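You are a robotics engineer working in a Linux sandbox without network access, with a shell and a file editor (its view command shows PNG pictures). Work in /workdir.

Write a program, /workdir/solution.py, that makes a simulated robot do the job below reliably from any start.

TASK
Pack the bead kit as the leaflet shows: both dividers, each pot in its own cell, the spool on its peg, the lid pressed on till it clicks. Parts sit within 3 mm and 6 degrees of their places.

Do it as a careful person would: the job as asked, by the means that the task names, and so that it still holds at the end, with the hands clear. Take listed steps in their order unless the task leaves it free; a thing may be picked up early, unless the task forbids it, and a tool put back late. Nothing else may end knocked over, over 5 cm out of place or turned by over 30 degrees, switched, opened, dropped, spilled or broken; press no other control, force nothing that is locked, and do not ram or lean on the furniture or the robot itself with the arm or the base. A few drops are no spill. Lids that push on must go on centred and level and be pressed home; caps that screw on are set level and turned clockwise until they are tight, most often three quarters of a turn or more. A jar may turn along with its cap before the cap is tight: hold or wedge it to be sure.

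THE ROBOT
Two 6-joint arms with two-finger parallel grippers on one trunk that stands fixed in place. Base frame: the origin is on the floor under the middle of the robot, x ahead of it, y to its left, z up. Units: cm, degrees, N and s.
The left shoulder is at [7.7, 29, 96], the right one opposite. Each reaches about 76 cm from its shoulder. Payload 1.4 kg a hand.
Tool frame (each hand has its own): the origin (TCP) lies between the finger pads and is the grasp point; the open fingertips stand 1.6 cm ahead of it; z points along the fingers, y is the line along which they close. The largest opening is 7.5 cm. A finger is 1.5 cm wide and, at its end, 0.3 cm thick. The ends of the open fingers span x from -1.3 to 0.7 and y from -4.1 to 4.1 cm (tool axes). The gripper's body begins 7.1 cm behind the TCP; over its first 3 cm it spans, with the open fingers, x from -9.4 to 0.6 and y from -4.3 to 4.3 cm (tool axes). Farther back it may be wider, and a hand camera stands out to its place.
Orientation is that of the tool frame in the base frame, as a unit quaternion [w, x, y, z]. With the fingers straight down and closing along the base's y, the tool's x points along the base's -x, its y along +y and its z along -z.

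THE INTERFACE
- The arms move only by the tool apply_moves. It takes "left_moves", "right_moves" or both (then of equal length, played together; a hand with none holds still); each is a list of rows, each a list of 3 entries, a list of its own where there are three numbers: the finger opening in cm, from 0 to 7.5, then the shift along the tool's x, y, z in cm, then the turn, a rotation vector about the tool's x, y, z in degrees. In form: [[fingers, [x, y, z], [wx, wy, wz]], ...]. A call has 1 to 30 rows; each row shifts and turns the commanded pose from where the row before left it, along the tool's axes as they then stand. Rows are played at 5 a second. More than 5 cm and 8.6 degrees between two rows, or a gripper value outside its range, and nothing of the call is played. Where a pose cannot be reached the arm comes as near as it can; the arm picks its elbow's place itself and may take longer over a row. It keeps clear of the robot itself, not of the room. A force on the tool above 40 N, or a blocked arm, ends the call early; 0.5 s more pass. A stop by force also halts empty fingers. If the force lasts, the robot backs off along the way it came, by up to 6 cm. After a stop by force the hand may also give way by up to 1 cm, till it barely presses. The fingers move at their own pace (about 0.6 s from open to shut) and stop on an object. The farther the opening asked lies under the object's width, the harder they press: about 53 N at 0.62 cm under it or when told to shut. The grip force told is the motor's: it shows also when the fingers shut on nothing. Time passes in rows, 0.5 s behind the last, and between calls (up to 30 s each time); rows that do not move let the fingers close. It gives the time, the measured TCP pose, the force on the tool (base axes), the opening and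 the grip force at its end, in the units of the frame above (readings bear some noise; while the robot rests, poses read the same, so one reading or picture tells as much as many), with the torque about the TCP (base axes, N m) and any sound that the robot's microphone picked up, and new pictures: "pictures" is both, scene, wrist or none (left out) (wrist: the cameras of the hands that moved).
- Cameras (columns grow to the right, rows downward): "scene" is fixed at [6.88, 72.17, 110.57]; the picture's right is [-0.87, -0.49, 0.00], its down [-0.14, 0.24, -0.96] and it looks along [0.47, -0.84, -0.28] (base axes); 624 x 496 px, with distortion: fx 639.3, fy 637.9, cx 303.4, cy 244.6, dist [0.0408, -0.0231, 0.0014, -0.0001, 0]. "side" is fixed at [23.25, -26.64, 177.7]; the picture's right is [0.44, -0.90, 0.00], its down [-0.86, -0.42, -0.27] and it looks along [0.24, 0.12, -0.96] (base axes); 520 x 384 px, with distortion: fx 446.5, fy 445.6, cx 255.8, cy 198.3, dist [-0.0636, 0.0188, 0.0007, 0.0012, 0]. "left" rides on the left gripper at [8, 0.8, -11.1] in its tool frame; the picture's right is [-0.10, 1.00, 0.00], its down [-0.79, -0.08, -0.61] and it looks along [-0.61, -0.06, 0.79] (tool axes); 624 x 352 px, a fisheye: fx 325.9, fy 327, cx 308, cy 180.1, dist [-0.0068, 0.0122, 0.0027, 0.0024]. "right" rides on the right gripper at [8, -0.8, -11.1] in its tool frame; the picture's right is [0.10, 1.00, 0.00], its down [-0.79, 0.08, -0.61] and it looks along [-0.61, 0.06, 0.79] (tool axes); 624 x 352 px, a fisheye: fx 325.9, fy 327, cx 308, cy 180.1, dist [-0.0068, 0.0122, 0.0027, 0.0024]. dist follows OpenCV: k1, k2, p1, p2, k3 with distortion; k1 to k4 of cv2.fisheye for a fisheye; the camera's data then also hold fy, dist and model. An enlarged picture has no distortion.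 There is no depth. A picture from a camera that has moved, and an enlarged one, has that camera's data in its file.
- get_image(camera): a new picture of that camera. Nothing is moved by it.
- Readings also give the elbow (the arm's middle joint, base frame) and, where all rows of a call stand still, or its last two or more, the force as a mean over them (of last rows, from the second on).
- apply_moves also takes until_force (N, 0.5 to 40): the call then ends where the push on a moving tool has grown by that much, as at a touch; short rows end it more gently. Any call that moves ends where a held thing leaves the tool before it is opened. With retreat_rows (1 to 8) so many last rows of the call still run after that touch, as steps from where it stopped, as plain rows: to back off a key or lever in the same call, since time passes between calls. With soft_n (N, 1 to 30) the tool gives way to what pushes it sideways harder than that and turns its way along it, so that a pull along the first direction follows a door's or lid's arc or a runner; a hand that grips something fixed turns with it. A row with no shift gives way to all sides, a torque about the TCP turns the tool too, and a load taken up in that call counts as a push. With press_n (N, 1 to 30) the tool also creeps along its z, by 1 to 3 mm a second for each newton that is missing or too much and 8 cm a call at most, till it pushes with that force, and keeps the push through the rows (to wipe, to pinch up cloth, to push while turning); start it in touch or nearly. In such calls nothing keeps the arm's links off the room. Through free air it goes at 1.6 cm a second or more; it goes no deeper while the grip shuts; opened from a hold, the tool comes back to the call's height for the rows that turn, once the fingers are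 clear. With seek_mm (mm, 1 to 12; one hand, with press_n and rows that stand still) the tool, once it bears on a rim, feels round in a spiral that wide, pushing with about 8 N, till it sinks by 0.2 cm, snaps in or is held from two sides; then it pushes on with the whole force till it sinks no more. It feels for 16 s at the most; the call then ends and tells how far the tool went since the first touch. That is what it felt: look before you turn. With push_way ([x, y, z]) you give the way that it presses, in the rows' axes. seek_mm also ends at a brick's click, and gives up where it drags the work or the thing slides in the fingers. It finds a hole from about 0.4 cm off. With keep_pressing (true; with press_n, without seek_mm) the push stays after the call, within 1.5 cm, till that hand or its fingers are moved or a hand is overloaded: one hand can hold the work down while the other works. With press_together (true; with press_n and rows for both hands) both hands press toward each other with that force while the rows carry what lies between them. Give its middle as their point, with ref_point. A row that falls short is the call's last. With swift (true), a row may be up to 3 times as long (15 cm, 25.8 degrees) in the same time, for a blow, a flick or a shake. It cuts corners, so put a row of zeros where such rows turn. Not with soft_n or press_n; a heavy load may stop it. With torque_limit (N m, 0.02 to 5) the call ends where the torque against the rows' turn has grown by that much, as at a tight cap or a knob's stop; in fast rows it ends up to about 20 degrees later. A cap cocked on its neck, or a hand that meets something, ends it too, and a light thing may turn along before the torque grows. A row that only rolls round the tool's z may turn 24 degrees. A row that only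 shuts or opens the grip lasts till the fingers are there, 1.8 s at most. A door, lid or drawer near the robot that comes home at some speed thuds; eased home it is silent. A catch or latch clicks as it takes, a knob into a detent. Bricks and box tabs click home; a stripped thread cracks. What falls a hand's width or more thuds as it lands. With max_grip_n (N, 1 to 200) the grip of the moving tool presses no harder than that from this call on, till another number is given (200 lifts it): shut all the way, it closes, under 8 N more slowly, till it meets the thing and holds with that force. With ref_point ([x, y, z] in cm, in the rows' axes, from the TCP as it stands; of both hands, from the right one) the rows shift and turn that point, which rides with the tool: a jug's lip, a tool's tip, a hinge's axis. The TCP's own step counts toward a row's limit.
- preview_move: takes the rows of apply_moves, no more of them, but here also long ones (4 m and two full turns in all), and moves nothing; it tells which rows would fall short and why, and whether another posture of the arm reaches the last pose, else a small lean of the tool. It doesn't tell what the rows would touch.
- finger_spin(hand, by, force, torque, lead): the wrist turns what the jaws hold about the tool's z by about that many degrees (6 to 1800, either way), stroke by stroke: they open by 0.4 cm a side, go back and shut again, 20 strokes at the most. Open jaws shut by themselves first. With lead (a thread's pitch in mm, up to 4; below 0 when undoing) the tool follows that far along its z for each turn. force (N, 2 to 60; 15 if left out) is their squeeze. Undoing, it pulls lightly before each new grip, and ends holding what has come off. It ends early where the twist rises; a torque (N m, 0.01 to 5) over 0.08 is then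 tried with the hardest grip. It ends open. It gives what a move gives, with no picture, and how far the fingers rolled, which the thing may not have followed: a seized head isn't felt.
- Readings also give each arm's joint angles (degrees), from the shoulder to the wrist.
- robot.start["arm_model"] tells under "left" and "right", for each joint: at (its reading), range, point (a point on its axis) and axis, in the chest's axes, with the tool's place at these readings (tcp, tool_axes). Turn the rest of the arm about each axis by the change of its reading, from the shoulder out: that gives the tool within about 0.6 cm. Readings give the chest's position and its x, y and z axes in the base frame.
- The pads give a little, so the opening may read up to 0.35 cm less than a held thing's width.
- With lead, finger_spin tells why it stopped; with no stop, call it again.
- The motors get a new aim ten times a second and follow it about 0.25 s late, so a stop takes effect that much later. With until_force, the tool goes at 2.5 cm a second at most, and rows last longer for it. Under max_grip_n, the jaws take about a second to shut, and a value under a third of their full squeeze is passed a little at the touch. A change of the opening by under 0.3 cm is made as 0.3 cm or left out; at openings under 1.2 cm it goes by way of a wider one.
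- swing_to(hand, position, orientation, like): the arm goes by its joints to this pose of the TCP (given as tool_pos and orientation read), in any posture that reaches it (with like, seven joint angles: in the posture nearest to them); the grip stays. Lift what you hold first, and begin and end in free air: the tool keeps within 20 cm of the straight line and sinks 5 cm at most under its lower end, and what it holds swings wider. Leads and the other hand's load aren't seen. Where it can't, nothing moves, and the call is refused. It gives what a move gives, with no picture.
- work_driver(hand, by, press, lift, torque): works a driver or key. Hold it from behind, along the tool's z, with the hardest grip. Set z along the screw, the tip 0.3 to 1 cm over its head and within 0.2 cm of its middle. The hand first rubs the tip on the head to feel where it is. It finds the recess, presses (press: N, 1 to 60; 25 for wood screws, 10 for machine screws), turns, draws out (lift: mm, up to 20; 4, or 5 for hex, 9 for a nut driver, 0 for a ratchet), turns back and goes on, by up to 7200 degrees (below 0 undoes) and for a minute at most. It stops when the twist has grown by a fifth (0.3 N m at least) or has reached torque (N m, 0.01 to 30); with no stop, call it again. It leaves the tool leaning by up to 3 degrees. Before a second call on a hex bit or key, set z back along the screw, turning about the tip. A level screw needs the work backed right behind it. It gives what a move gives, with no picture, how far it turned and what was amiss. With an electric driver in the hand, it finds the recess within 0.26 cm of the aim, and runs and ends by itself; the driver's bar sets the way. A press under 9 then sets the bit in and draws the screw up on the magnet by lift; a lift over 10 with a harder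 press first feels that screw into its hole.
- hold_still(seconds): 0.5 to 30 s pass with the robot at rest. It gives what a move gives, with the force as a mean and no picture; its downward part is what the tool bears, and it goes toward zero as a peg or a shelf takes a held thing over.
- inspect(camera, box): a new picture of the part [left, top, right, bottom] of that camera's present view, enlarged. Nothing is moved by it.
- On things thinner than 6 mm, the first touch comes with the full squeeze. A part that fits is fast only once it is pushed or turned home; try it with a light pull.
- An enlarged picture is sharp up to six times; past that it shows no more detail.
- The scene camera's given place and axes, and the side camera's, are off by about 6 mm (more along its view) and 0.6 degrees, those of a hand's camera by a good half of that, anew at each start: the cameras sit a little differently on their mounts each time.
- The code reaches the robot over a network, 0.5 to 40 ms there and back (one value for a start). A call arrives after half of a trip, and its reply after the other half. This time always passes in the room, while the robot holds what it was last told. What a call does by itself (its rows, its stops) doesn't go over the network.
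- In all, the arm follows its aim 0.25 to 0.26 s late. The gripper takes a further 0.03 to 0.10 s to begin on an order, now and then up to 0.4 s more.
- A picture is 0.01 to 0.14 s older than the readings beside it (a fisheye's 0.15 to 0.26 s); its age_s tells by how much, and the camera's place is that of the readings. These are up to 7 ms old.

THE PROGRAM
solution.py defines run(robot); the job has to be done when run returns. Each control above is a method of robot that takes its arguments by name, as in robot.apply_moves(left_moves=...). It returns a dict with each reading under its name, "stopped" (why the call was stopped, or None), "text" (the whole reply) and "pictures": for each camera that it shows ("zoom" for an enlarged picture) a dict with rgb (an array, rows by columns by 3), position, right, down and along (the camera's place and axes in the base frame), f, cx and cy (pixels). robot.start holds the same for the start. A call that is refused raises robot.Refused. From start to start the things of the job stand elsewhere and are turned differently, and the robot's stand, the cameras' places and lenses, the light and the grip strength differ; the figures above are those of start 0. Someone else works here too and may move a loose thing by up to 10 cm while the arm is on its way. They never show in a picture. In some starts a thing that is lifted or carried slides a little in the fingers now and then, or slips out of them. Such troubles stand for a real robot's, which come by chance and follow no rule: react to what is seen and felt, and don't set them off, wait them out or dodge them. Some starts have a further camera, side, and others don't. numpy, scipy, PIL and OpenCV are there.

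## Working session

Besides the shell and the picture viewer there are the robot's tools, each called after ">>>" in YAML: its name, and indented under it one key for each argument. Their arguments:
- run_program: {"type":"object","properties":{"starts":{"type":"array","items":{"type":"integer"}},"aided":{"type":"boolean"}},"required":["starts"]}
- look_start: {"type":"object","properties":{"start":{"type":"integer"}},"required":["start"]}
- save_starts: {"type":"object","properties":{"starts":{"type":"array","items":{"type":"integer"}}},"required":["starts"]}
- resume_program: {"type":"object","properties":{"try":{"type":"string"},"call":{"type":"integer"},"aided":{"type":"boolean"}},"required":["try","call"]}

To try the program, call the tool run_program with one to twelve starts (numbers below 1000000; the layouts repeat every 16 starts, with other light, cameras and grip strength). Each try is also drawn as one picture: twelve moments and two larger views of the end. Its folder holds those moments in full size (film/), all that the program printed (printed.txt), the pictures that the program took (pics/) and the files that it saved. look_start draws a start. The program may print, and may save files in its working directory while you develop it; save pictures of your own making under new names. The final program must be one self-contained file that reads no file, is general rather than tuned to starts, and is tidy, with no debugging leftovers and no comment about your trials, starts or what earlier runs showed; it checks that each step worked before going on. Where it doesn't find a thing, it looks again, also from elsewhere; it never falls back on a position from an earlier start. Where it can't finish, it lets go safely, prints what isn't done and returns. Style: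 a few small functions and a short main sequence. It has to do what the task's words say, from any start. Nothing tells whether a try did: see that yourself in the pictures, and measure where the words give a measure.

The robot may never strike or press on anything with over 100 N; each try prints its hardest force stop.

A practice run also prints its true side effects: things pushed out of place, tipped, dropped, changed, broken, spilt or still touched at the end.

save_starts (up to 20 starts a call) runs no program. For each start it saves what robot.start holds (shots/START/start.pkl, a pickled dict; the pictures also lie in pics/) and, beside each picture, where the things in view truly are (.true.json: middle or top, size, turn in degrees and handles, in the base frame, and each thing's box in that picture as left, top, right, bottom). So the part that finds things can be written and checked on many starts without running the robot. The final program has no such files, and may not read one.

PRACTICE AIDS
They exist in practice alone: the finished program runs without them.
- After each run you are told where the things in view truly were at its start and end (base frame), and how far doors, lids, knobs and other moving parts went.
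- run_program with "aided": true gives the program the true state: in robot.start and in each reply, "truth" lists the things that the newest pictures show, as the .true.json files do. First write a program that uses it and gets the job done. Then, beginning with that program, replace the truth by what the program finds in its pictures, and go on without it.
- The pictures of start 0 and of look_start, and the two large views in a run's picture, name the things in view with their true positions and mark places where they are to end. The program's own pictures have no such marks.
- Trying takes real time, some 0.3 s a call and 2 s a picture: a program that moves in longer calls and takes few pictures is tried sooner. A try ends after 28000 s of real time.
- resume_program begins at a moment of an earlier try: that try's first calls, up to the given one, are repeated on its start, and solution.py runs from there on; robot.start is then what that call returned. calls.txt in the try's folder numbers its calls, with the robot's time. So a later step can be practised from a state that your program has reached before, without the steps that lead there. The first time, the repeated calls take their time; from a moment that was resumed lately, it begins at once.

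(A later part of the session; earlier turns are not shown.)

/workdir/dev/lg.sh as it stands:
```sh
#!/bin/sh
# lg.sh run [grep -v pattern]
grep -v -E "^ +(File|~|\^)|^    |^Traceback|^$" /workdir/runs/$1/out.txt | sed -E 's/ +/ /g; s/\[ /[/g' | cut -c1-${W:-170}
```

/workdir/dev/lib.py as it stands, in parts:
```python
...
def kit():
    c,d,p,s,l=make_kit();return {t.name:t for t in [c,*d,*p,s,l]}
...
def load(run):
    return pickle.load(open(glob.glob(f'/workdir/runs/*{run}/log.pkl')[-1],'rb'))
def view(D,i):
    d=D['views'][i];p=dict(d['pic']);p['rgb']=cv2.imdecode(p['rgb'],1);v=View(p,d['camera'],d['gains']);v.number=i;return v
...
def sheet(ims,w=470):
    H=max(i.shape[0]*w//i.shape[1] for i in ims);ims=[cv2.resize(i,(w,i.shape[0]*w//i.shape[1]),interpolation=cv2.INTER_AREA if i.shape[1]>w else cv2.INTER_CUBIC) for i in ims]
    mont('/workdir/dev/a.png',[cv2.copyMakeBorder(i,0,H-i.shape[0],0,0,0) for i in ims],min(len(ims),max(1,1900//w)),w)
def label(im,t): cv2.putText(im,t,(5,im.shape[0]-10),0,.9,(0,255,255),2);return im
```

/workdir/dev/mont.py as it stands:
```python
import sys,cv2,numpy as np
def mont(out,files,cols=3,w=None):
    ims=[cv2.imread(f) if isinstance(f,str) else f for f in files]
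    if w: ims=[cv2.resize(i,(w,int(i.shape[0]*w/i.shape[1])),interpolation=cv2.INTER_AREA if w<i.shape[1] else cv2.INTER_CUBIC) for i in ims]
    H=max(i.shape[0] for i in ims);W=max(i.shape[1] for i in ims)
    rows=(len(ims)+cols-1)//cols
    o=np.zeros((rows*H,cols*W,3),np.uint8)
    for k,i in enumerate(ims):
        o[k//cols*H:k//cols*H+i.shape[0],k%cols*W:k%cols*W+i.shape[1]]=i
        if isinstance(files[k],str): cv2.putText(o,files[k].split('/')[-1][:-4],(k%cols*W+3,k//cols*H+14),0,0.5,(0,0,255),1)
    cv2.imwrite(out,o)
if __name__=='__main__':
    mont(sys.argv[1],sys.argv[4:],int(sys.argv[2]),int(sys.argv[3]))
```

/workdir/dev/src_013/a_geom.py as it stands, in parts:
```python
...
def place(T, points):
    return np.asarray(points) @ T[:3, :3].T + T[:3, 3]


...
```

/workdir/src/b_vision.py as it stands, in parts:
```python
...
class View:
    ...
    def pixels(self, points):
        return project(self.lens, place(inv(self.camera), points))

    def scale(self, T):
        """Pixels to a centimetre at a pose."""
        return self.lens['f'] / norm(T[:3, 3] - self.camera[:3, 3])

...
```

>>> run_program:
  starts: [19,17,21,38]
  aided: true

```text
start 19: the program ran to its end; ended at 963 s after 661 calls; force stops 0; side effects: kit lid is still touched; picture: runs/015_start19/film.png
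truly, at the start (base frame, cm): purple bead case middle [47.2, 1.9, 75.5], turned -122.0 degrees; long divider middle [41.7, 23.5, 75.8], turned -90.0 degrees; short divider middle [46.7, 23.5, 75.8], turned -90.0 degrees; pink bead pot middle [45.1, -18.5, 76.1], turned 68.0 degrees; yellow bead pot middle [42.0, -25.3, 76.1], turned 5.0 degrees; blue bead pot middle [53.7, -23.6, 76.1], turned 95.0 degrees; orange bead pot middle [44.3, -39.0, 76.1], turned -68.0 degrees; elastic cord spool middle [35.7, -34.4, 76.0], turned -3.0 degrees; clear case lid middle [63.0, 11.2, 76.7], turned 96.0 degrees
truly, at the end (base frame, cm): purple bead case middle [42.2, 2.3, 75.5], turned -131.0 degrees; long divider middle [40.3, 0.1, 75.6], turned 49.0 degrees; short divider middle [40.3, 0.1, 75.6], turned -41.0 degrees; pink bead pot middle [43.8, 0.5, 76.5], turned 176.0 degrees; yellow bead pot middle [40.3, -3.2, 76.5], turned 55.0 degrees; blue bead pot middle [40.3, 3.5, 76.5], turned 96.0 degrees; orange bead pot middle [36.9, -0.3, 76.5], turned -52.0 degrees; elastic cord spool middle [45.6, 6.2, 76.4], turned 62.0 degrees; clear case lid middle [41.6, -15.3, 79.7], turned 2.0 degrees; gift box middle [45.2, 55.5, 76.0], turned -90.0 degrees; leaflet middle [82.1, 0.0, 87.3], turned -90.0 degrees

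start 17: the program ran to its end; ended at 788 s after 498 calls; force stops 0; side effects: kit lid is still touched; picture: runs/015_start17/film.png
truly, at the start (base frame, cm): purple bead case middle [36.9, -11.7, 75.5], turned 76.0 degrees; long divider middle [36.7, 23.5, 75.8], turned -90.0 degrees; short divider middle [41.7, 23.5, 75.8], turned -90.0 degrees; pink bead pot middle [57.1, 0.9, 76.1], turned -141.0 degrees; yellow bead pot middle [37.4, -33.6, 76.1], turned -118.0 degrees; blue bead pot middle [57.9, -31.2, 76.1], turned -150.0 degrees; orange bead pot middle [47.7, -11.1, 76.1], turned -103.0 degrees; elastic cord spool middle [43.1, 7.8, 76.0], turned -77.0 degrees; clear case lid middle [54.5, 25.7, 76.7], turned 72.0 degrees
truly, at the end (base frame, cm): purple bead case middle [37.2, 1.9, 75.5], turned -137.0 degrees; long divider middle [35.0, -0.1, 75.6], turned 43.0 degrees; short divider middle [35.0, -0.2, 75.6], turned -47.0 degrees; pink bead pot middle [38.5, 0.0, 76.5], turned -111.0 degrees; yellow bead pot middle [34.8, -3.5, 76.5], turned -87.0 degrees; blue bead pot middle [35.3, 3.1, 76.5], turned -62.0 degrees; orange bead pot middle [31.7, -0.3, 76.5], turned -120.0 degrees; elastic cord spool middle [40.9, 5.4, 76.4], turned -79.0 degrees; clear case lid middle [54.0, 25.8, 79.5], turned 72.0 degrees; leaflet middle [75.4, 4.3, 87.3], turned -95.0 degrees; pink window lid middle [65.7, 56.5, 76.2], turned -90.0 degrees; gift box middle [40.2, 55.5, 76.0], turned -90.0 degrees

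start 21: the program ran to its end; ended at 889 s after 547 calls; force stops 0; side effects: kit lid is still touched; picture: runs/015_start21/film.png
truly, at the start (base frame, cm): purple bead case middle [49.6, 4.3, 75.5], turned -15.0 degrees; long divider middle [46.7, 33.5, 75.8], turned -90.0 degrees; short divider middle [51.7, 33.5, 75.8], turned -90.0 degrees; pink bead pot middle [50.6, -19.9, 76.1], turned 101.0 degrees; yellow bead pot middle [56.0, -29.3, 76.1], turned 41.0 degrees; blue bead pot middle [48.9, -10.3, 76.1], turned -66.0 degrees; orange bead pot middle [70.3, 13.7, 76.1], turned 39.0 degrees; elastic cord spool middle [61.8, -10.4, 76.0], turned -160.0 degrees; clear case lid middle [69.7, 40.5, 76.7], turned 73.0 degrees; gift box middle [50.2, 65.5, 76.0], turned -90.0 degrees
truly, at the end (base frame, cm): purple bead case middle [45.4, 5.9, 75.5], turned -126.0 degrees; long divider middle [43.7, 3.5, 75.6], turned -126.0 degrees; short divider middle [43.6, 3.5, 75.6], turned 144.0 degrees; pink bead pot middle [47.0, 4.4, 76.5], turned 123.0 degrees; yellow bead pot middle [43.8, 0.1, 76.5], turned 78.0 degrees; blue bead pot middle [43.4, 7.0, 76.5], turned -87.0 degrees; orange bead pot middle [40.3, 2.7, 76.5], turned -25.0 degrees; elastic cord spool middle [48.5, 10.0, 76.4], turned -58.0 degrees; clear case lid middle [45.3, -11.9, 79.5], turned 0.0 degrees; leaflet middle [86.2, 4.8, 87.3], turned -91.0 degrees

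start 38: the program ran to its end; ended at 580 s after 361 calls; force stops 0; side effects: kit short is still touched; picture: runs/015_start38/film.png
truly, at the start (base frame, cm): purple bead case middle [53.2, 6.4, 75.5], turned 173.0 degrees; long divider middle [46.7, 28.5, 75.8], turned -90.0 degrees; short divider middle [51.7, 28.5, 75.8], turned -90.0 degrees; pink bead pot middle [71.5, 14.2, 76.1], turned -37.0 degrees; yellow bead pot middle [40.4, -11.7, 76.1], turned 43.0 degrees; blue bead pot middle [39.9, 2.8, 76.1], turned 112.0 degrees; orange bead pot middle [54.6, -17.4, 76.1], turned -3.0 degrees; elastic cord spool middle [49.9, -4.6, 76.0], turned -70.0 degrees; clear case lid middle [64.7, 36.5, 76.7], turned -118.0 degrees
truly, at the end (base frame, cm): purple bead case middle [43.0, 9.3, 75.5], turned -131.0 degrees; long divider middle [41.1, 7.0, 75.6], turned -131.0 degrees; short divider middle [41.0, 7.1, 77.7], turned 140.0 degrees; pink bead pot middle [71.5, 14.2, 76.1], turned -37.0 degrees; yellow bead pot middle [40.4, -11.7, 76.1], turned 43.0 degrees; blue bead pot middle [39.6, -28.7, 76.1], turned 70.0 degrees; orange bead pot middle [54.6, -17.4, 76.1], turned -3.0 degrees; elastic cord spool middle [49.9, -4.6, 76.0], turned -70.0 degrees; clear case lid middle [64.7, 36.5, 76.7], turned -118.0 degrees; leaflet middle [87.2, 2.9, 87.3], turned -91.0 degrees
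py", line 1031, in work
    pack(bench, bench.loose[0])
    ~~~~^^^^^^^^^^^^^^^^^^^^^^^
  File "solution.py", line 1136, in g
    return f(bench, *args)
  File "solution.py", line 995, in pack
    raise Trouble(f'the {thing.name} does not go in')
<run_path>.Trouble: the short divider does not go in
```

```bash
cd /workdir; W=175 dev/lg.sh 015_start38 | grep -v "  case\| case left\| case right" | sed -n '28,140p'
```

```text
 207 c94 v30 calibrate left [46.97 8.64 74.16 0.33 -0.20 152.61] 0.98
 212 c98 v32 calibrate left [47.15 8.67 74.24 -0.43 0.84 152.68] 0.96
 221 c102 v34 calibrate left [47.35 8.66 74.15 -0.56 -0.36 153.24] 0.91
 234 c107 v36 calibrate right [46.95 8.90 74.01 0.24 0.50 153.25] 0.94
 238 c110 v38 calibrate right [47.11 8.79 74.07 0.27 -1.01 153.04] 0.91
 238 c110 v38 offsets [1.03 -0.38 -0.51 -3.75 -0.74 3.17 -1.96 -0.82 1.41 -1.91 -0.29 -1.65 -0.01] rms 0.82 max 1.70
 247 c114 v40 calibrate right [47.15 8.78 74.09 0.35 0.53 152.55] 0.87
 247 c114 v40 offsets [0.91 -0.38 -0.48 -3.77 -0.76 2.89 -1.89 -0.88 1.62 -2.16 -0.26 -1.44 -0.03] rms 0.84 max 1.77
 247 c114 v40 plan long divider 1.22 ('left', array([44.36, 10.17, -27.31]), 'pitch', 0)
 268 c120 v41 sight long divider [48.68 27.39 74.58 -0.09 -0.10 89.09] moved [0.98 0.79 -0.23] score 0.94 support 0.48
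 268 c121 v42 sight long divider [48.74 27.43 74.56 -0.20 -0.17 88.98] moved [1.04 0.83 -0.24] score 0.78 support 0.66
 268 c121 v42 plan long divider 1.25 ('left', array([44.36, 10.17, -27.31]), 'pitch', 0)
 270 c123 v43 sight long divider [48.76 28.05 74.55 -0.76 -0.75 89.39] moved [0.03 0.62 -0.01] score 0.71 support 0.86
 275 c125 v43 gripped 0.21 [-0.11 -0.03 -0.11 -0.19 0.12 0.03] q [-4.01 45.78 90.27 47.42 90.81 83.45]
 277 c127 v43 SNAP slot_in 
 289 c133 v45 SEEN long divider [-0.42 0.02 4.38 0.22 -4.84 0.09] change [-0.63 -0.02 0.04 0.01 -0.32 -0.03] support 0.93
 292 c134 v45 AIM [-1.39 -0.24 -0.06] away [0.14 -0.15 -1.14 -0.08 -0.21 -0.07] q [26.33 50.99 70.27 60.17 90.56 -2.77]
 296 c139 v47 SEEN long divider [0.05 0.00 3.67 -0.17 -4.42 0.05] change [-0.01 -0.00 0.00 -0.02 0.02 -0.01] support 0.94
 296 c139 v47 AIM [-0.64 -0.02 -0.05] away [0.05 -0.03 -0.59 0.35 0.30 -0.05] q [26.39 50.97 71.18 58.46 90.46 -2.80]
 300 c144 v49 SEEN long divider [0.46 -0.01 3.73 -0.16 -5.22 0.02] change [-0.01 0.00 0.01 -0.02 -0.05 -0.01] support 0.90
 300 c144 v49 AIM [0.13 0.03 -0.02] away [-0.32 0.18 -0.58 0.70 1.01 -0.01] q [26.39 50.97 71.18 57.89 90.46 -2.80]
 302 c147 v51 SEEN long divider [-0.01 -0.00 2.09 -0.22 -3.49 0.12] change [0.07 0.01 0.07 -0.06 -0.62 0.10] support 0.73
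 302 c147 v51 ENDS [0.00 -0.01 1.78 -0.02 0.01 2.39]
 304 c150 v53 SEEN long divider [-0.01 -0.00 1.41 -0.22 -1.72 0.00] change [-0.01 -0.01 -0.04 -0.01 0.88 -0.10] support 0.90
 304 c150 v53 ENDS [-0.00 -0.00 1.26 -0.01 -0.00 1.56]
 304 c150 v53 ENDS [-0.00 -0.00 1.26 -0.01 -0.00 1.56]
 305 c153 v55 SEEN long divider [-0.03 0.02 1.23 -0.06 -0.05 0.03] change [-0.00 0.00 0.03 -0.01 -0.06 0.03] support 0.93
 305 c153 v55 DOWN [-0.03 0.02 1.23 -0.03 0.03 1.23] [-7.3, 2.9, 0.9]
 307 c156 v57 SEEN long divider [0.06 0.02 -0.04 -0.12 -0.15 0.03] change [-0.01 -0.00 -0.03 0.00 -0.03 0.03] support 0.97
 307 c156 v57 DOWN [0.06 0.02 -0.05 0.06 0.02 -0.02] [-0.9, 0.1, 4.4]
 312 c160 v57 SNAP pack short divider
 312 c160 v57 case to [46.66 6.50 73.97 0.00 0.00 -123.71] cost 5.49 ['blue pot']
 312 c160 v57 plan blue pot 1.01 ('right', array([40.00, -30.00, 0.00]), 'pitch', 10)
 331 c167 v58 sight blue pot [41.19 1.82 73.95 0.00 0.05 44.61] moved [0.09 0.12 -0.26] score 0.80 support 0.48
 331 c168 v59 sight blue pot [41.22 1.80 73.87 0.01 -0.02 49.37] moved [0.12 0.10 -0.34] score 0.77 support 0.40
 371 c186 v65 find case [46.02 8.86 73.98 0.00 0.00 152.73] 0.50
 371 c186 v65 find lid [66.00 34.60 73.97 0.00 0.00 60.00] 0.53
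 371 c186 v65 find spool [50.90 -5.70 73.97 0.00 0.00 0.00] 0.49
 371 c186 v65 find orange pot [55.30 -18.90 73.97 0.00 0.00 0.00] 0.59
 371 c186 v65 find blue pot [40.90 1.70 73.97 0.00 0.00 0.00] 0.64
 371 c186 v65 find yellow pot [40.90 -12.70 73.97 0.00 0.00 0.00] 0.68
 371 c186 v65 find pink pot [72.50 12.70 73.97 0.00 0.00 0.00] 0.48
 371 c186 v65 find short divider [52.85 27.25 74.57 0.00 0.00 87.00] 0.66
 371 c186 v65 plan blue pot 1.00 ('right', array([40.00, -30.00, 0.00]), 'pitch', 10)
 381 c189 v66 sight blue pot [41.21 1.85 73.71 -0.03 0.13 42.89] moved [0.31 0.15 -0.27] score 0.80 support 0.55
 386 c191 v66 gripped 3.61 [-0.28 0.17 -0.39 -0.01 -0.30 -0.01] q [43.82 56.06 66.62 49.15 90.10 0.50]
 403 c200 v66 set down [0.29 -0.13 0.65 -0.05 -1.27 -0.13]
 408 c204 v66 plan case 1.95 ('left', array([46.66, 6.50, -123.71]), 'pitch', 0)
 424 c210 v67 sight case [46.47 8.99 74.07 0.22 -0.19 152.75] moved [0.45 0.13 0.08] score 0.66 support 0.98
 429 c212 v67 gripped 0.24 [-0.15 0.06 -0.22 0.00 -0.19 -0.09] q [21.43 64.69 54.48 65.81 90.89 -7.88]
 445 c220 v67 set down [0.11 -0.06 0.14 0.16 -0.53 -0.19]
 450 c224 v67 plan short divider 2.28 ('left', array([44.87, 4.06, -33.52]), 'pitch', 10)
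 456 c228 v68 sight short divider [53.73 27.67 74.57 -0.52 -0.62 89.45] moved [0.88 0.42 -0.01] score 0.90 support 0.68
 461 c230 v68 gripped 0.19 [0.25 0.02 0.22 0.18 0.06 0.11] q [-1.37 56.00 68.68 59.22 100.88 86.23]
 463 c232 v68 SNAP slot_in 
 474 c238 v70 SEEN short divider [0.01 -0.28 4.33 -0.26 -4.69 -1.33] change [-0.19 -0.10 0.11 -0.10 -0.38 -1.09] support 0.73
 478 c239 v70 AIM [-1.04 -0.06 -0.05] away [0.02 -0.03 -1.11 0.01 -0.10 -0.06] q [32.55 51.62 68.01 51.69 91.20 -1.81]
 479 c242 v72 SEEN short divider [0.49 -0.09 3.88 -0.18 -5.26 -0.70] change [0.02 -0.06 0.01 -0.16 -0.29 -0.67] support 0.72
 479 c242 v72 AIM [0.09 0.47 0.61] away [-0.31 0.25 -0.78 0.82 0.97 0.71] q [32.58 51.60 68.64 50.02 91.23 -1.77]
 483 c247 v74 SEEN short divider [-0.02 0.01 3.57 0.04 -4.50 0.16] change [0.01 -0.01 0.01 -0.18 -0.03 -0.01] support 0.73
 483 c247 v74 AIM [-0.70 -0.07 -0.15] away [0.10 -0.06 -0.53 0.25 0.44 -0.16] q [32.58 51.60 69.30 50.11 91.75 -0.99]
 484 c250 v76 SEEN short divider [0.29 -0.00 3.56 -0.13 -5.11 0.18] change [0.00 -0.01 -0.01 -0.16 0.03 0.03] support 0.74
 484 c250 v76 AIM [-0.04 -0.04 -0.17] away [-0.15 0.12 -0.47 0.73 0.85 -0.17] q [32.58 51.60 69.30 49.49 91.75 -0.99]
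 486 c253 v78 SEEN short divider [-0.00 0.02 2.25 -0.29 -3.41 0.89] change [0.03 0.01 0.10 -0.20 -0.19 0.23] support 0.75
 486 c253 v78 ENDS [0.01 -0.05 1.99 -0.01 0.08 2.50]
 488 c256 v80 SEEN short divider [0.03 0.01 2.18 -0.50 -3.26 1.12] change [0.02 -0.00 0.00 -0.21 0.05 0.16] support 0.72
 488 c256 v80 ENDS [0.04 -0.07 1.93 0.02 0.10 2.42]
 490 c259 v82 SEEN short divider [0.03 0.00 2.17 -0.70 -3.32 1.09] change [-0.00 -0.01 -0.01 -0.20 0.00 -0.01] support 0.71
 490 c259 v82 ENDS [0.04 -0.08 1.92 0.02 0.09 2.42]
 492 c262 v84 SEEN short divider [0.04 0.01 2.17 -0.89 -3.30 1.20] change [0.00 0.00 0.00 -0.20 -0.02 0.11] support 0.69
 492 c262 v84 SNAP slot_in 
 497 c266 v86 SEEN short divider [0.60 -0.09 4.10 -0.10 -3.61 1.70] change [-0.07 -0.01 -0.11 -0.16 0.14 -0.21] support 0.74
 501 c267 v86 AIM [-1.47 0.16 0.06] away [0.25 -0.12 -1.07 -0.29 -0.06 0.10] q [33.31 49.31 72.39 49.98 92.59 -3.48]
 504 c272 v88 SEEN short divider [0.48 0.12 3.80 0.17 -5.10 0.15] change [0.00 0.00 -0.00 -0.14 0.08 0.10] support 0.76
 504 c272 v88 AIM [0.11 -0.33 -0.07] away [-0.37 0.14 -0.71 0.51 0.99 -0.15] q [33.24 49.51 72.49 48.29 92.62 -3.48]
 507 c276 v90 SEEN short divider [0.39 -0.05 3.74 -0.41 -4.89 0.10] change [0.01 -0.01 0.01 -0.13 0.09 0.00] support 0.74
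 507 c276 v90 AIM [-0.05 0.16 -0.13] away [-0.19 0.22 -0.67 0.86 0.48 -0.08] q [33.24 49.51 72.49 48.29 92.23 -3.48]
 509 c279 v92 SEEN short divider [0.02 -0.03 2.19 -0.61 -2.85 1.19] change [0.06 0.00 0.10 -0.19 -0.19 0.20] support 0.71
 509 c279 v92 ENDS [0.03 -0.12 1.98 0.01 0.06 2.41]
 511 c282 v94 SEEN short divider [0.03 -0.03 2.18 -0.82 -2.66 1.37] change [0.00 0.00 -0.01 -0.20 -0.07 0.18] support 0.69
 511 c282 v94 ENDS [0.04 -0.13 1.98 0.03 0.08 2.38]
 513 c285 v96 SEEN short divider [0.03 -0.03 2.18 -0.99 -2.73 1.35] change [-0.00 -0.01 0.00 -0.18 -0.06 -0.02] support 0.69
 513 c285 v96 ENDS [0.04 -0.14 1.98 0.03 0.07 2.39]
 515 c288 v98 SEEN short divider [0.05 -0.03 2.19 -1.18 -2.63 1.51] change [0.01 0.00 0.01 -0.19 0.12 0.16] support 0.69
 515 c288 v98 SNAP slot_in 
 520 c292 v100 SEEN short divider [0.42 -0.07 4.26 -0.14 -4.01 0.69] change [-0.09 -0.00 -0.08 -0.15 -0.05 -0.16] support 0.81
 523 c293 v100 AIM [-0.49 0.19 -0.21] away [-0.14 0.22 -1.05 0.13 0.01 -0.16] q [33.83 48.49 73.99 48.88 93.11 -5.25]
 526 c297 v102 SEEN short divider [0.55 0.03 4.05 0.04 -4.37 -0.10] change [0.01 -0.01 -0.00 -0.11 0.17 -0.02] support 0.79
 526 c297 v102 AIM [-0.06 0.03 0.09] away [-0.37 0.25 -1.02 0.19 0.31 0.10] q [33.83 48.49 73.99 48.32 93.26 -5.57]
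 528 c300 v104 SEEN short divider [0.05 0.02 2.25 -0.25 -1.85 1.06] change [0.10 0.01 0.10 -0.19 -0.05 0.31] support 0.63
 528 c300 v104 ENDS [0.05 -0.06 2.11 0.05 0.10 2.39]
 530 c303 v106 SEEN short divider [0.04 0.02 2.24 -0.46 -1.77 1.16] change [-0.01 -0.01 -0.01 -0.21 0.03 0.10] support 0.64
 530 c303 v106 ENDS [0.04 -0.07 2.11 0.04 0.11 2.37]
 532 c306 v108 SEEN short divider [0.05 0.01 2.24 -0.65 -1.76 1.24] change [0.00 -0.00 -0.00 -0.19 0.02 0.08] support 0.65
 532 c306 v108 ENDS [0.05 -0.08 2.10 0.04 0.11 2.37]
 533 c309 v110 SEEN short divider [0.05 0.01 2.23 -0.84 -1.68 1.34] change [-0.01 -0.00 -0.00 -0.19 0.03 0.11] support 0.65
 533 c309 v110 SNAP slot_in 
 538 c313 v112 SEEN short divider [0.25 -0.15 4.05 -0.26 -4.20 0.45] change [-0.09 -0.00 -0.06 -0.11 -0.20 -0.09] support 0.75
 542 c314 v112 AIM [-1.32 0.03 0.00] away [0.12 -0.08 -1.14 -0.09 -0.13 0.01] q [34.32 46.58 77.37 47.50 93.88 -6.92]
 550 c323 v114 SEEN short divider [0.05 0.09 3.61 0.04 -4.01 0.22] change [0.09 -0.00 0.05 -0.12 0.36 0.09] support 0.69
 550 c323 v114 AIM [-0.65 -0.30 -0.15] away [-0.00 -0.08 -0.61 -0.02 0.03 -0.22] q [34.38 46.54 78.90 45.51 94.02 -6.89]
 554 c329 v116 SEEN short divider [0.40 0.03 3.62 -0.25 -5.11 0.19] change [-0.05 0.00 -0.04 -0.10 -0.23 0.08] support 0.72
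 554 c329 v116 AIM [0.09 -0.07 -0.16] away [-0.24 0.18 -0.53 0.90 0.70 -0.17] q [34.38 46.54 78.60 44.85 93.79 -6.89]
 556 c332 v118 SEEN short divider [0.06 -0.03 2.22 -0.46 -3.03 0.73] change [0.06 -0.01 0.06 -0.13 0.18 0.06] support 0.68
 556 c332 v118 ENDS [0.06 -0.08 1.99 0.05 0.03 2.45]
 558 c335 v120 SEEN short divider [0.05 -0.04 2.12 -0.54 -3.00 0.84] change [-0.02 -0.00 -0.01 -0.07 -0.06 0.03] support 0.73
 558 c335 v120 ENDS [0.06 -0.10 1.89 0.04 0.03 2.35]
 560 c338 v122 SEEN short divider [0.07 -0.04 2.14 -0.62 -2.88 0.88] change [0.02 0.00 0.02 -0.08 0.02 0.04] support 0.73
 560 c338 v122 ENDS [0.07 -0.11 1.92 0.06 0.03 2.36]
 562 c341 v124 SEEN short divider [0.07 -0.04 2.14 -0.67 -2.89 0.86] change [0.00 -0.00 -0.00 -0.04 0.10 -0.00] support 0.71
 562 c341 v124 SNAP slot_in 
 568 c345 v126 SEEN short divider [0.56 0.08 4.04 0.16 -3.59 1.26] change [0.02 0.00 -0.01 0.01 0.13 -0.08] support 0.66
 571 c346 v126 AIM [-0.87 -0.31 0.12] away [-0.13 -0.06 -1.09 0.07 -0.08 0.04] q [34.36 44.50 81.45 44.69 93.75 -9.29]
```

```bash
cd /workdir/dev; cat sv.py crop.py | head -40; python3 sv.py 015_start38 75-76,83-84,97-98 w620 2>&1 | tail -3
```

```text
# sv.py run views... [c] [wN] : montage of views with fits
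from lib import *
a=sys.argv[1:];cls='c' in a;w=[int(x[1:]) for x in a if x[0]=='w'] or [400];ims=[]
for x in a:
    if 'start' in x: D=load(x)
    elif x[0].isdigit():
        r=[int(k) for k in x.split('-')]
        for i in range(r[0],min(r[-1]+1,len(D['views']))):
            ims.append(show(D,i))
            if cls: ims.append(show(D,i,True))
H=max(i.shape[0] for i in ims);ims=[cv2.copyMakeBorder(i,0,H-i.shape[0],0,0,0) for i in ims]
mont('/workdir/dev/a.png',ims,min(len(ims),max(1,1900//w[0])),w[0])
# crop.py run view:name[:margin] ... [n = no overlay] [gG gain] [wN]
from lib import *
a=sys.argv[1:];w=[int(x[1:]) for x in a if x[0]=='w'] or [620];g=[float(x[1:]) for x in a if x[0]=='g'] or [1];ims=[];K=kit()
for x in a:
    if 'start' in x: D=load(x)
    elif ':' in x:
        i,n,*m=x.split(':');i=int(i);m=float(m[0]) if m else 1
        f=[f for f in D['fits'] if f['view']==i and f['name'].startswith(n)][-1];v=view(D,i);v.camera=f['camera'];t=K[f['name']]
        px=v.pixels(around(t,f['T'],m));c=(px.min(0)+px.max(0))/2;h=(px.max(0)-px.min(0)).max()/2;k=w[0]/2/h
        raw=np.float32(cv2.imdecode(D['views'][i]['pic']['rgb'],1))*D['views'][i]['gains']*g[0]
        im=cv2.warpAffine(np.clip(raw[:,:,::-1],0,255).astype(np.uint8),np.array([[k,0,w[0]/2-k*c[0]],[0,k,w[0]/2-k*c[1]]]),(w[0],w[0]),flags=cv2.INTER_CUBIC)
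        if 'n' not in a:
          for *col,pts in t.shapes:
            P,N=outline(v,f['T'],pts)
            for p in v.pixels(place(f['T'],P[::2])): cv2.circle(im,tuple(np.round(((p-c)*k+w[0]/2)*8).astype(int).tolist()),8,(0,0,255),-1,cv2.LINE_AA,3)
        cv2.putText(im,'v%d %.2f'%(i,f['support']),(5,20),0,.7,(0,255,255),2);ims.append(im)
mont('/workdir/dev/a.png',ims,min(len(ims),1900//w[0]),w[0])
    r=[int(k) for k in x.split('-')]
       ~~~^^^
ValueError: invalid literal for int() with base 10: '76,83'
```

```bash
cd /workdir/dev; python3 crop.py 015_start38 75:short 83:short 97:short 76:short 84:short 98:short w620 2>&1 | tail -3
```

```text
(no output)
```

View /workdir/dev/a.png

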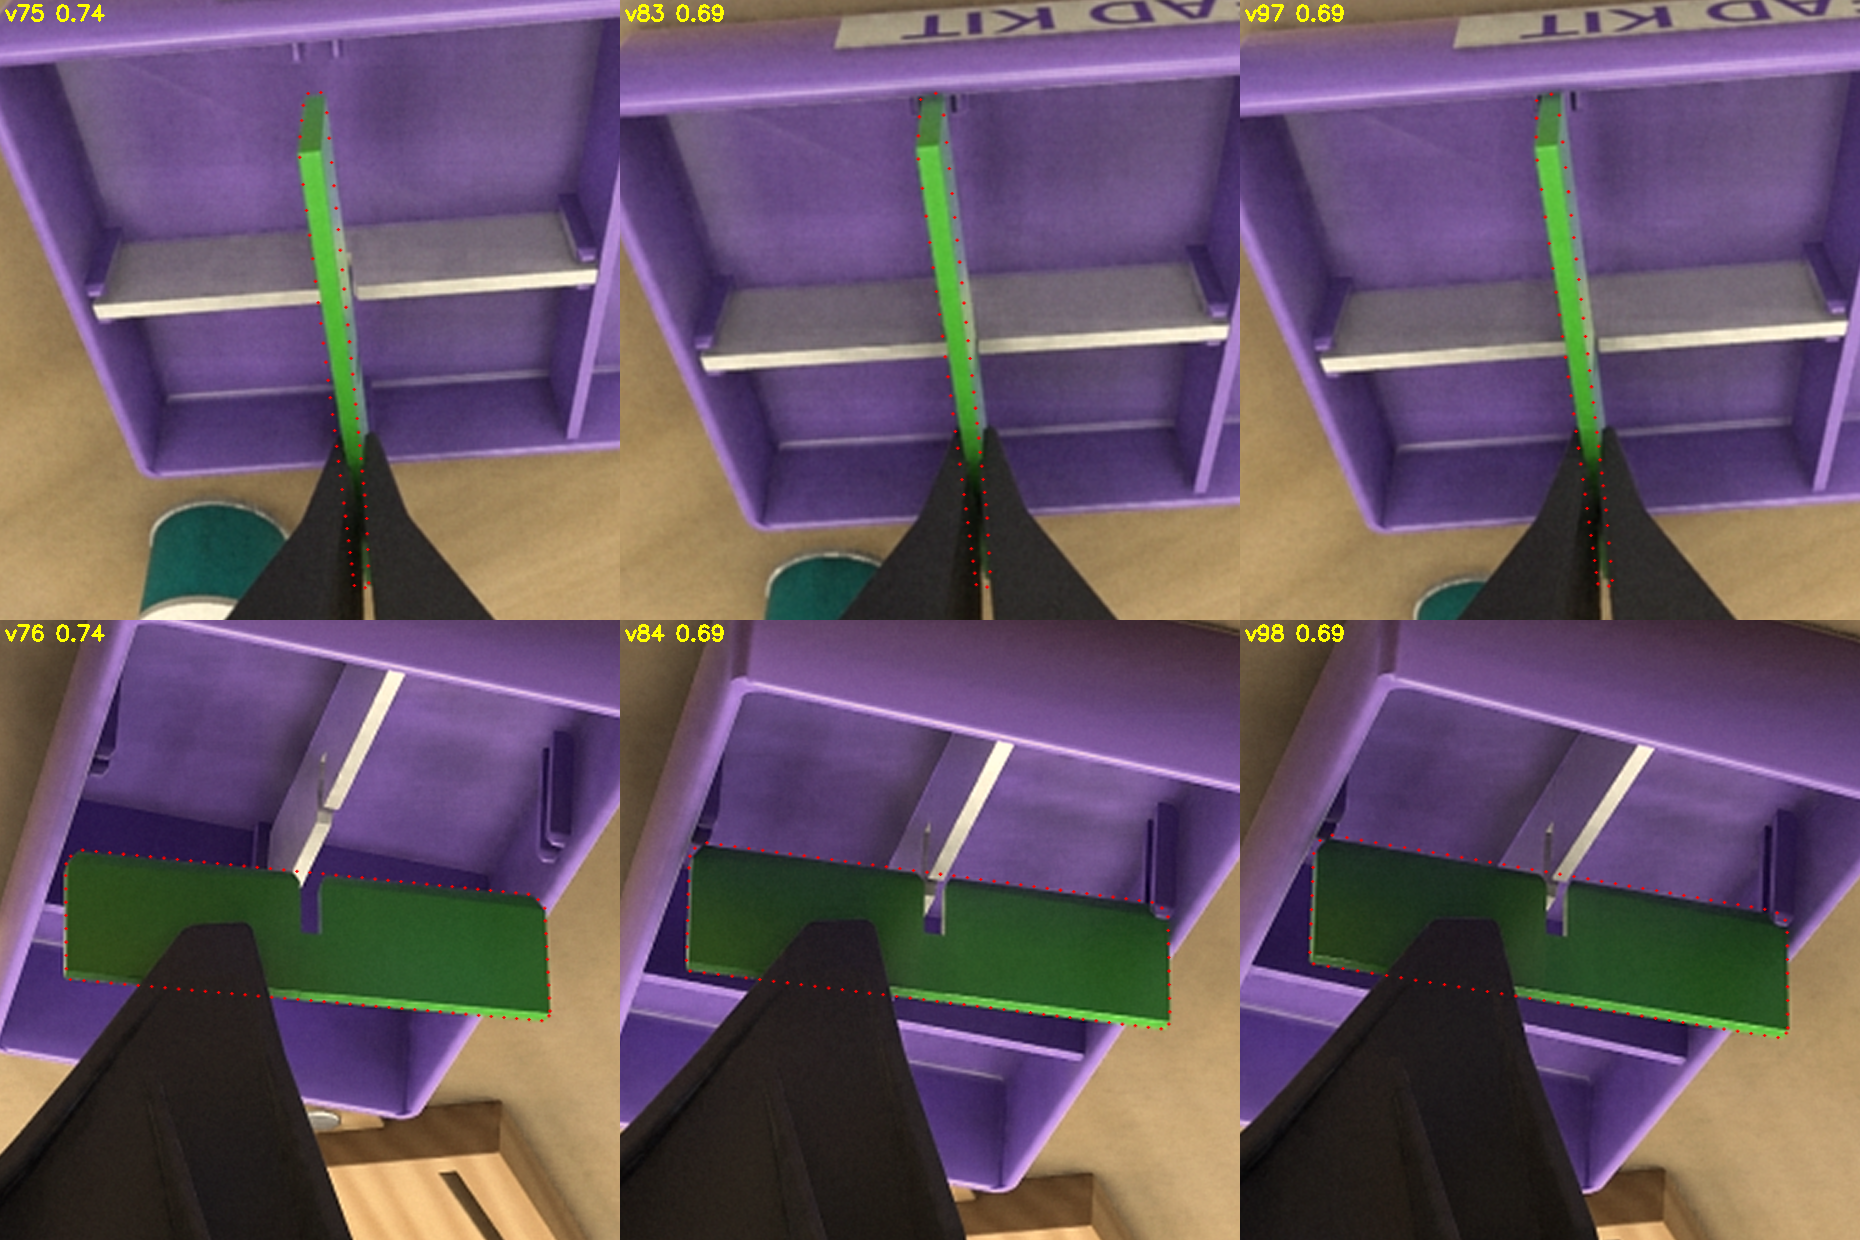

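```bash
cd /workdir; for r in 19 17 21; do echo == $r; W=150 dev/lg.sh 015_start$r | grep -E "SEEN .* divider|ENDS|DOWN|SNAP slot|gripped 0.[12]|!!" | cut -d' ' -f2,4- | awk '!/ENDS/' ; done
```

```text
== 19
190 v28 gripped 0.23 [0.01 -0.01 0.05 0.13 0.07 0.04] q [32.76 52.34 75.92 53.50 100.10 92.52]
275 v41 gripped 0.21 [0.09 0.04 -0.13 -0.05 0.10 -0.08] q [16.77 38.19 103.62 40.32 89.64 -72.00]
278 v41 SNAP slot_in 
288 v43 SEEN long divider [0.01 0.10 4.05 0.37 -3.41 0.24] change [-0.13 -0.01 -0.03 0.25 0.29 0.11] support 0.96
296 v45 SEEN long divider [0.18 -0.05 3.73 0.14 -4.84 -0.03] change [0.01 0.01 0.02 0.09 -0.40 0.07] support 0.95
299 v47 SEEN long divider [0.04 0.02 3.54 0.41 -4.38 -0.07] change [-0.01 -0.00 -0.02 0.06 0.39 -0.04] support 0.95
303 v49 SEEN long divider [0.34 0.02 3.56 0.41 -5.03 -0.07] change [-0.00 -0.00 -0.00 0.01 -0.08 -0.00] support 0.95
305 v51 SEEN long divider [-0.02 0.01 2.16 0.46 -3.31 -0.04] change [0.03 0.00 0.07 -0.01 0.04 0.05] support 0.85
307 v53 SEEN long divider [-0.03 0.01 1.72 0.44 -2.83 -0.04] change [-0.03 -0.00 -0.05 -0.01 0.02 -0.01] support 0.96
309 v55 SEEN long divider [-0.01 0.01 1.02 0.44 -2.03 -0.02] change [0.01 0.00 0.00 0.00 -0.16 0.03] support 0.95
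311 v57 SEEN long divider [-0.02 -0.04 1.16 0.10 -0.02 -0.03] change [-0.01 -0.00 -0.01 0.01 0.06 -0.04] support 0.96
311 v57 DOWN [-0.02 -0.04 1.16 -0.02 -0.05 1.16] [-1.6, 1.4, -0.1]
312 v59 SEEN long divider [-0.07 -0.04 -0.05 0.09 -0.41 -0.00] change [-0.01 -0.00 -0.00 0.00 -0.19 0.02] support 0.98
312 v59 DOWN [-0.07 -0.04 -0.09 -0.07 -0.04 -0.02] [-1.6, 0.4, 4.0]
331 v60 gripped 0.21 [0.04 -0.29 0.64 0.95 -0.31 0.18] q [41.20 58.81 63.50 58.01 90.40 -85.41]
366 v61 gripped 0.18 [0.08 0.12 -0.25 0.33 0.38 0.04] q [12.15 43.79 92.13 42.69 79.94 -75.99]
369 v61 SNAP slot_in 
379 v63 SEEN short divider [0.37 0.11 3.90 -0.02 -3.94 -0.11] change [0.29 -0.02 -0.04 0.00 0.07 0.19] support 0.85
387 v65 SEEN short divider [0.08 -0.02 3.42 -0.24 -4.22 0.05] change [0.01 -0.00 -0.01 0.04 0.06 -0.03] support 0.83
389 v67 SEEN short divider [0.28 -0.02 3.49 -0.20 -4.71 0.03] change [-0.00 0.00 0.01 0.03 -0.17 -0.03] support 0.84
391 v69 SEEN short divider [-0.03 0.03 1.75 -0.15 -2.43 0.96] change [-0.02 0.01 -0.05 0.00 0.15 0.28] support 0.95
392 v71 SEEN short divider [0.01 0.06 1.28 -0.09 -0.08 0.25] change [-0.01 -0.00 0.00 0.00 -0.10 -0.00] support 0.93
392 v71 DOWN [0.01 0.04 1.27 0.01 0.08 1.28] [-9.4, 7.4, 0.7]
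394 v73 SEEN short divider [-0.02 0.02 -0.00 -0.05 -0.50 -0.29] change [0.01 -0.02 0.03 0.00 -0.32 -0.36] support 0.90
394 v73 DOWN [-0.02 0.04 -0.04 -0.02 -0.00 0.04] [-0.4, 0.3, 2.3]
== 17
284 v44 gripped 0.20 [-0.04 -0.02 0.09 -0.13 -0.06 0.22] q [18.63 29.29 118.30 33.80 88.77 -71.08]
286 v44 SNAP slot_in 
298 v46 SEEN long divider [0.05 0.11 3.79 0.39 -3.79 -0.18] change [-0.07 -0.01 -0.14 0.16 0.32 -0.15] support 0.94
304 v48 SEEN long divider [0.54 0.14 4.02 0.03 -4.84 -0.03] change [0.01 0.00 0.01 0.06 0.01 0.01] support 0.96
307 v50 SEEN long divider [0.52 -0.00 4.04 -0.26 -4.77 -0.06] change [0.01 0.00 0.01 0.02 0.06 0.00] support 0.96
309 v52 SEEN long divider [-0.04 -0.03 2.38 -0.33 -2.25 -0.04] change [-0.01 0.00 0.02 0.02 0.10 0.01] support 0.76
311 v54 SEEN long divider [-0.01 -0.03 1.95 -0.39 -1.76 0.01] change [0.02 0.00 0.03 -0.04 -0.10 0.03] support 0.95
313 v56 SEEN long divider [-0.02 -0.04 1.41 -0.46 -0.95 -0.00] change [-0.00 -0.00 -0.00 -0.03 0.08 -0.02] support 0.95
314 v58 SEEN long divider [0.09 0.02 1.33 -0.13 -0.28 0.06] change [0.01 -0.00 -0.01 -0.04 -0.14 0.01] support 0.91
314 v58 DOWN [0.09 0.02 1.31 0.09 0.03 1.35] [-4.1, 5.6, 1.7]
316 v60 SEEN long divider [-0.09 0.01 -0.03 -0.24 -0.24 0.00] change [-0.06 -0.01 -0.05 0.00 -0.26 -0.05] support 0.95
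316 v60 DOWN [-0.09 0.00 -0.05 -0.09 0.01 -0.00] [-0.1, 1.9, 3.8]
382 v62 gripped 0.20 [0.09 -0.04 0.48 -0.03 -0.13 -0.08] q [37.63 54.50 72.51 57.11 90.49 -1.34]
419 v63 gripped 0.20 [0.01 0.13 0.02 -0.29 0.02 0.04] q [17.86 38.10 102.90 41.02 88.48 -72.01]
422 v63 SNAP slot_in 
432 v65 SEEN short divider [0.46 0.16 4.21 -0.39 -3.77 0.05] change [0.14 -0.02 -0.09 -0.04 0.60 -0.25] support 0.80
440 v67 SEEN short divider [-0.11 0.06 3.48 -0.17 -4.16 0.12] change [-0.04 -0.01 -0.05 -0.07 -0.24 -0.00] support 0.77
444 v69 SEEN short divider [0.33 0.08 3.43 -0.30 -5.17 0.05] change [-0.00 0.00 -0.00 -0.07 -0.04 0.07] support 0.79
445 v71 SEEN short divider [0.23 -0.02 3.32 -0.62 -5.09 0.00] change [0.01 -0.00 0.02 -0.04 0.04 -0.03] support 0.79
447 v73 SEEN short divider [0.01 -0.01 2.13 -0.77 -3.57 0.65] change [0.04 -0.01 0.02 -0.17 -0.11 -0.08] support 0.72
449 v75 SEEN short divider [0.02 -0.02 1.61 -0.78 -2.86 0.52] change [0.00 0.01 -0.00 -0.00 0.15 0.11] support 0.93
450 v77 SEEN short divider [0.06 0.01 1.22 -0.29 -0.36 0.29] change [-0.00 0.00 -0.00 -0.01 -0.33 0.13] support 0.92
450 v77 DOWN [0.06 -0.01 1.19 0.06 0.04 1.25] [-4.8, 4.9, 1.4]
452 v79 SEEN short divider [-0.01 -0.01 -0.07 -0.26 0.11 0.05] change [-0.09 -0.02 -0.08 0.00 0.47 -0.19] support 0.93
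452 v79 DOWN [-0.01 -0.01 -0.06 -0.01 -0.00 -0.08] [-0.3, 0.5, 3.8]
== 21
270 v41 gripped 0.19 [0.11 -0.05 -0.22 0.16 0.17 0.34] q [-7.92 40.46 97.49 38.31 100.62 82.80]
273 v41 SNAP slot_in 
284 v43 SEEN long divider [-0.59 -0.15 4.05 0.35 -4.14 -0.36] change [-0.66 -0.01 0.01 0.25 -0.20 -0.27] support 0.92
290 v45 SEEN long divider [0.04 0.06 3.66 0.09 -4.31 -0.02] change [-0.02 0.00 -0.01 0.09 -0.04 -0.01] support 0.91
293 v47 SEEN long divider [0.42 0.08 3.67 0.06 -5.08 0.02] change [-0.01 0.00 -0.00 0.04 0.05 0.05] support 0.92
296 v49 SEEN long divider [0.33 -0.03 3.59 -0.14 -5.18 -0.14] change [-0.03 -0.01 -0.10 0.07 -0.17 -0.08] support 0.95
298 v51 SEEN long divider [0.01 -0.06 2.20 -0.27 -3.14 -0.13] change [0.07 0.01 0.12 -0.04 0.12 0.08] support 0.92
300 v53 SEEN long divider [0.01 -0.03 1.46 -0.34 -2.30 -0.13] change [-0.03 -0.01 -0.03 -0.04 -0.14 -0.04] support 0.95
302 v55 SEEN long divider [0.05 0.03 1.26 -0.12 -0.18 0.01] change [-0.03 -0.00 -0.05 -0.00 -0.06 0.01] support 0.92
302 v55 DOWN [0.05 0.03 1.24 0.05 0.04 1.27] [-6.6, 4.1, 0.7]
304 v57 SEEN long divider [0.01 0.03 0.05 -0.12 -0.36 -0.02] change [-0.04 0.00 0.09 0.00 0.08 -0.01] support 0.95
304 v57 DOWN [0.01 0.03 0.02 0.01 0.03 0.08] [3.3, -1.7, 3.9]
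319 v58 gripped 0.23 [-0.06 0.09 0.14 -0.21 -0.05 -0.12] q [29.57 59.84 61.06 46.40 88.57 -8.03]
349 v59 gripped 0.19 [-0.02 -0.09 -0.06 0.28 0.03 0.13] q [-7.75 49.41 80.59 45.69 100.40 82.97]
352 v59 SNAP slot_in 
363 v61 SEEN short divider [0.30 0.21 4.32 -0.06 -4.88 -0.83] change [-0.02 -0.05 -0.01 0.00 -0.43 -0.66] support 0.86
374 v63 SEEN short divider [0.66 0.02 4.11 -0.00 -4.85 -0.05] change [-0.03 0.02 -0.00 0.09 -0.05 0.15] support 0.86
376 v65 SEEN short divider [0.00 0.02 1.96 -0.04 -2.05 0.74] change [0.01 -0.00 0.00 -0.03 0.11 0.18] support 0.82
378 v67 SEEN short divider [-0.00 -0.01 1.40 -0.07 -1.18 0.34] change [-0.00 0.00 0.01 -0.02 -0.01 -0.02] support 0.89
379 v69 SEEN short divider [-0.01 -0.01 1.28 -0.10 -0.38 0.10] change [0.01 -0.01 0.01 -0.01 -0.07 -0.10] support 0.89
379 v69 DOWN [-0.01 -0.01 1.25 -0.01 0.00 1.31] [-6.2, 3.8, 0.3]
381 v71 SEEN short divider [0.06 0.01 0.04 -0.07 -0.23 -0.36] change [-0.04 0.00 -0.02 0.00 0.37 0.19] support 0.90
381 v71 DOWN [0.06 0.03 0.02 0.06 -0.02 0.06] [1.9, -0.7, 2.9]
```

```bash
cd /workdir/dev; cat raw.py; cat > x_zoom.py <<'EOF'
# x_zoom.py run view:name:x,y,z:half ... crops about a point in the fitted thing's frame
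from lib import *
ims=[];K=kit()
for x in sys.argv[1:]:
    if 'start' in x: D=load(x);continue
    i,n,p,h=x.split(':');i=int(i);f=[f for f in D['fits'] if f['view']==i and f['name'].startswith(n)][-1];v=view(D,i);v.camera=f['camera']
    c=v.pixels(place(f['T'],[list(map(float,p.split(',')))]))[0];k=230/(float(h)*v.scale(f['T']))
    raw=np.float32(cv2.imdecode(D['views'][i]['pic']['rgb'],1))*D['views'][i]['gains']*1.3
    ims.append(label(cv2.warpAffine(np.clip(raw[:,:,::-1],0,255).astype(np.uint8),np.array([[k,0,230-k*c[0]],[0,k,230-k*c[1]]]),(460,460),flags=cv2.INTER_CUBIC),'v%d'%i))
sheet(ims,460)
EOF
python3 x_zoom.py 015_start38 83:short:-4.35,0,0.5:1.3 83:short:0,0,1:1.5 84:short:4.35,0,0.5:1.5 84:short:0,0,0.5:1.5 84:short:-4.35,0,0.5:1.5 109:short:-4.35,0,0.5:1.3 110:short:4.35,0,0.5:1.5 110:short:0,0,0.5:1.5
```

```text
# raw.py run view:x0,y0,size ... [gG] [wN]  (coordinates in 470-wide terms)
from lib import *
a=sys.argv[1:];w=[int(x[1:]) for x in a if x[0]=='w'] or [620];g=[float(x[1:]) for x in a if x[0]=='g'] or [1];ims=[]
for x in a:
    if 'start' in x: D=load(x)
    elif ':' in x:
        i,b=x.split(':');i=int(i);raw=np.float32(cv2.imdecode(D['views'][i]['pic']['rgb'],1))*D['views'][i]['gains']*g[0]
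        x0,y0,s=[float(k)*raw.shape[1]/470 for k in b.split(',')];k=w[0]/s
        im=cv2.warpAffine(np.clip(raw[:,:,::-1],0,255).astype(np.uint8),np.array([[k,0,-k*x0],[0,k,-k*y0]]),(w[0],w[0]),flags=cv2.INTER_CUBIC)
        cv2.putText(im,'v%d'%i,(5,20),0,.7,(0,255,255),2);ims.append(im)
mont('/workdir/dev/a.png',ims,min(len(ims),1900//w[0]),w[0])
```

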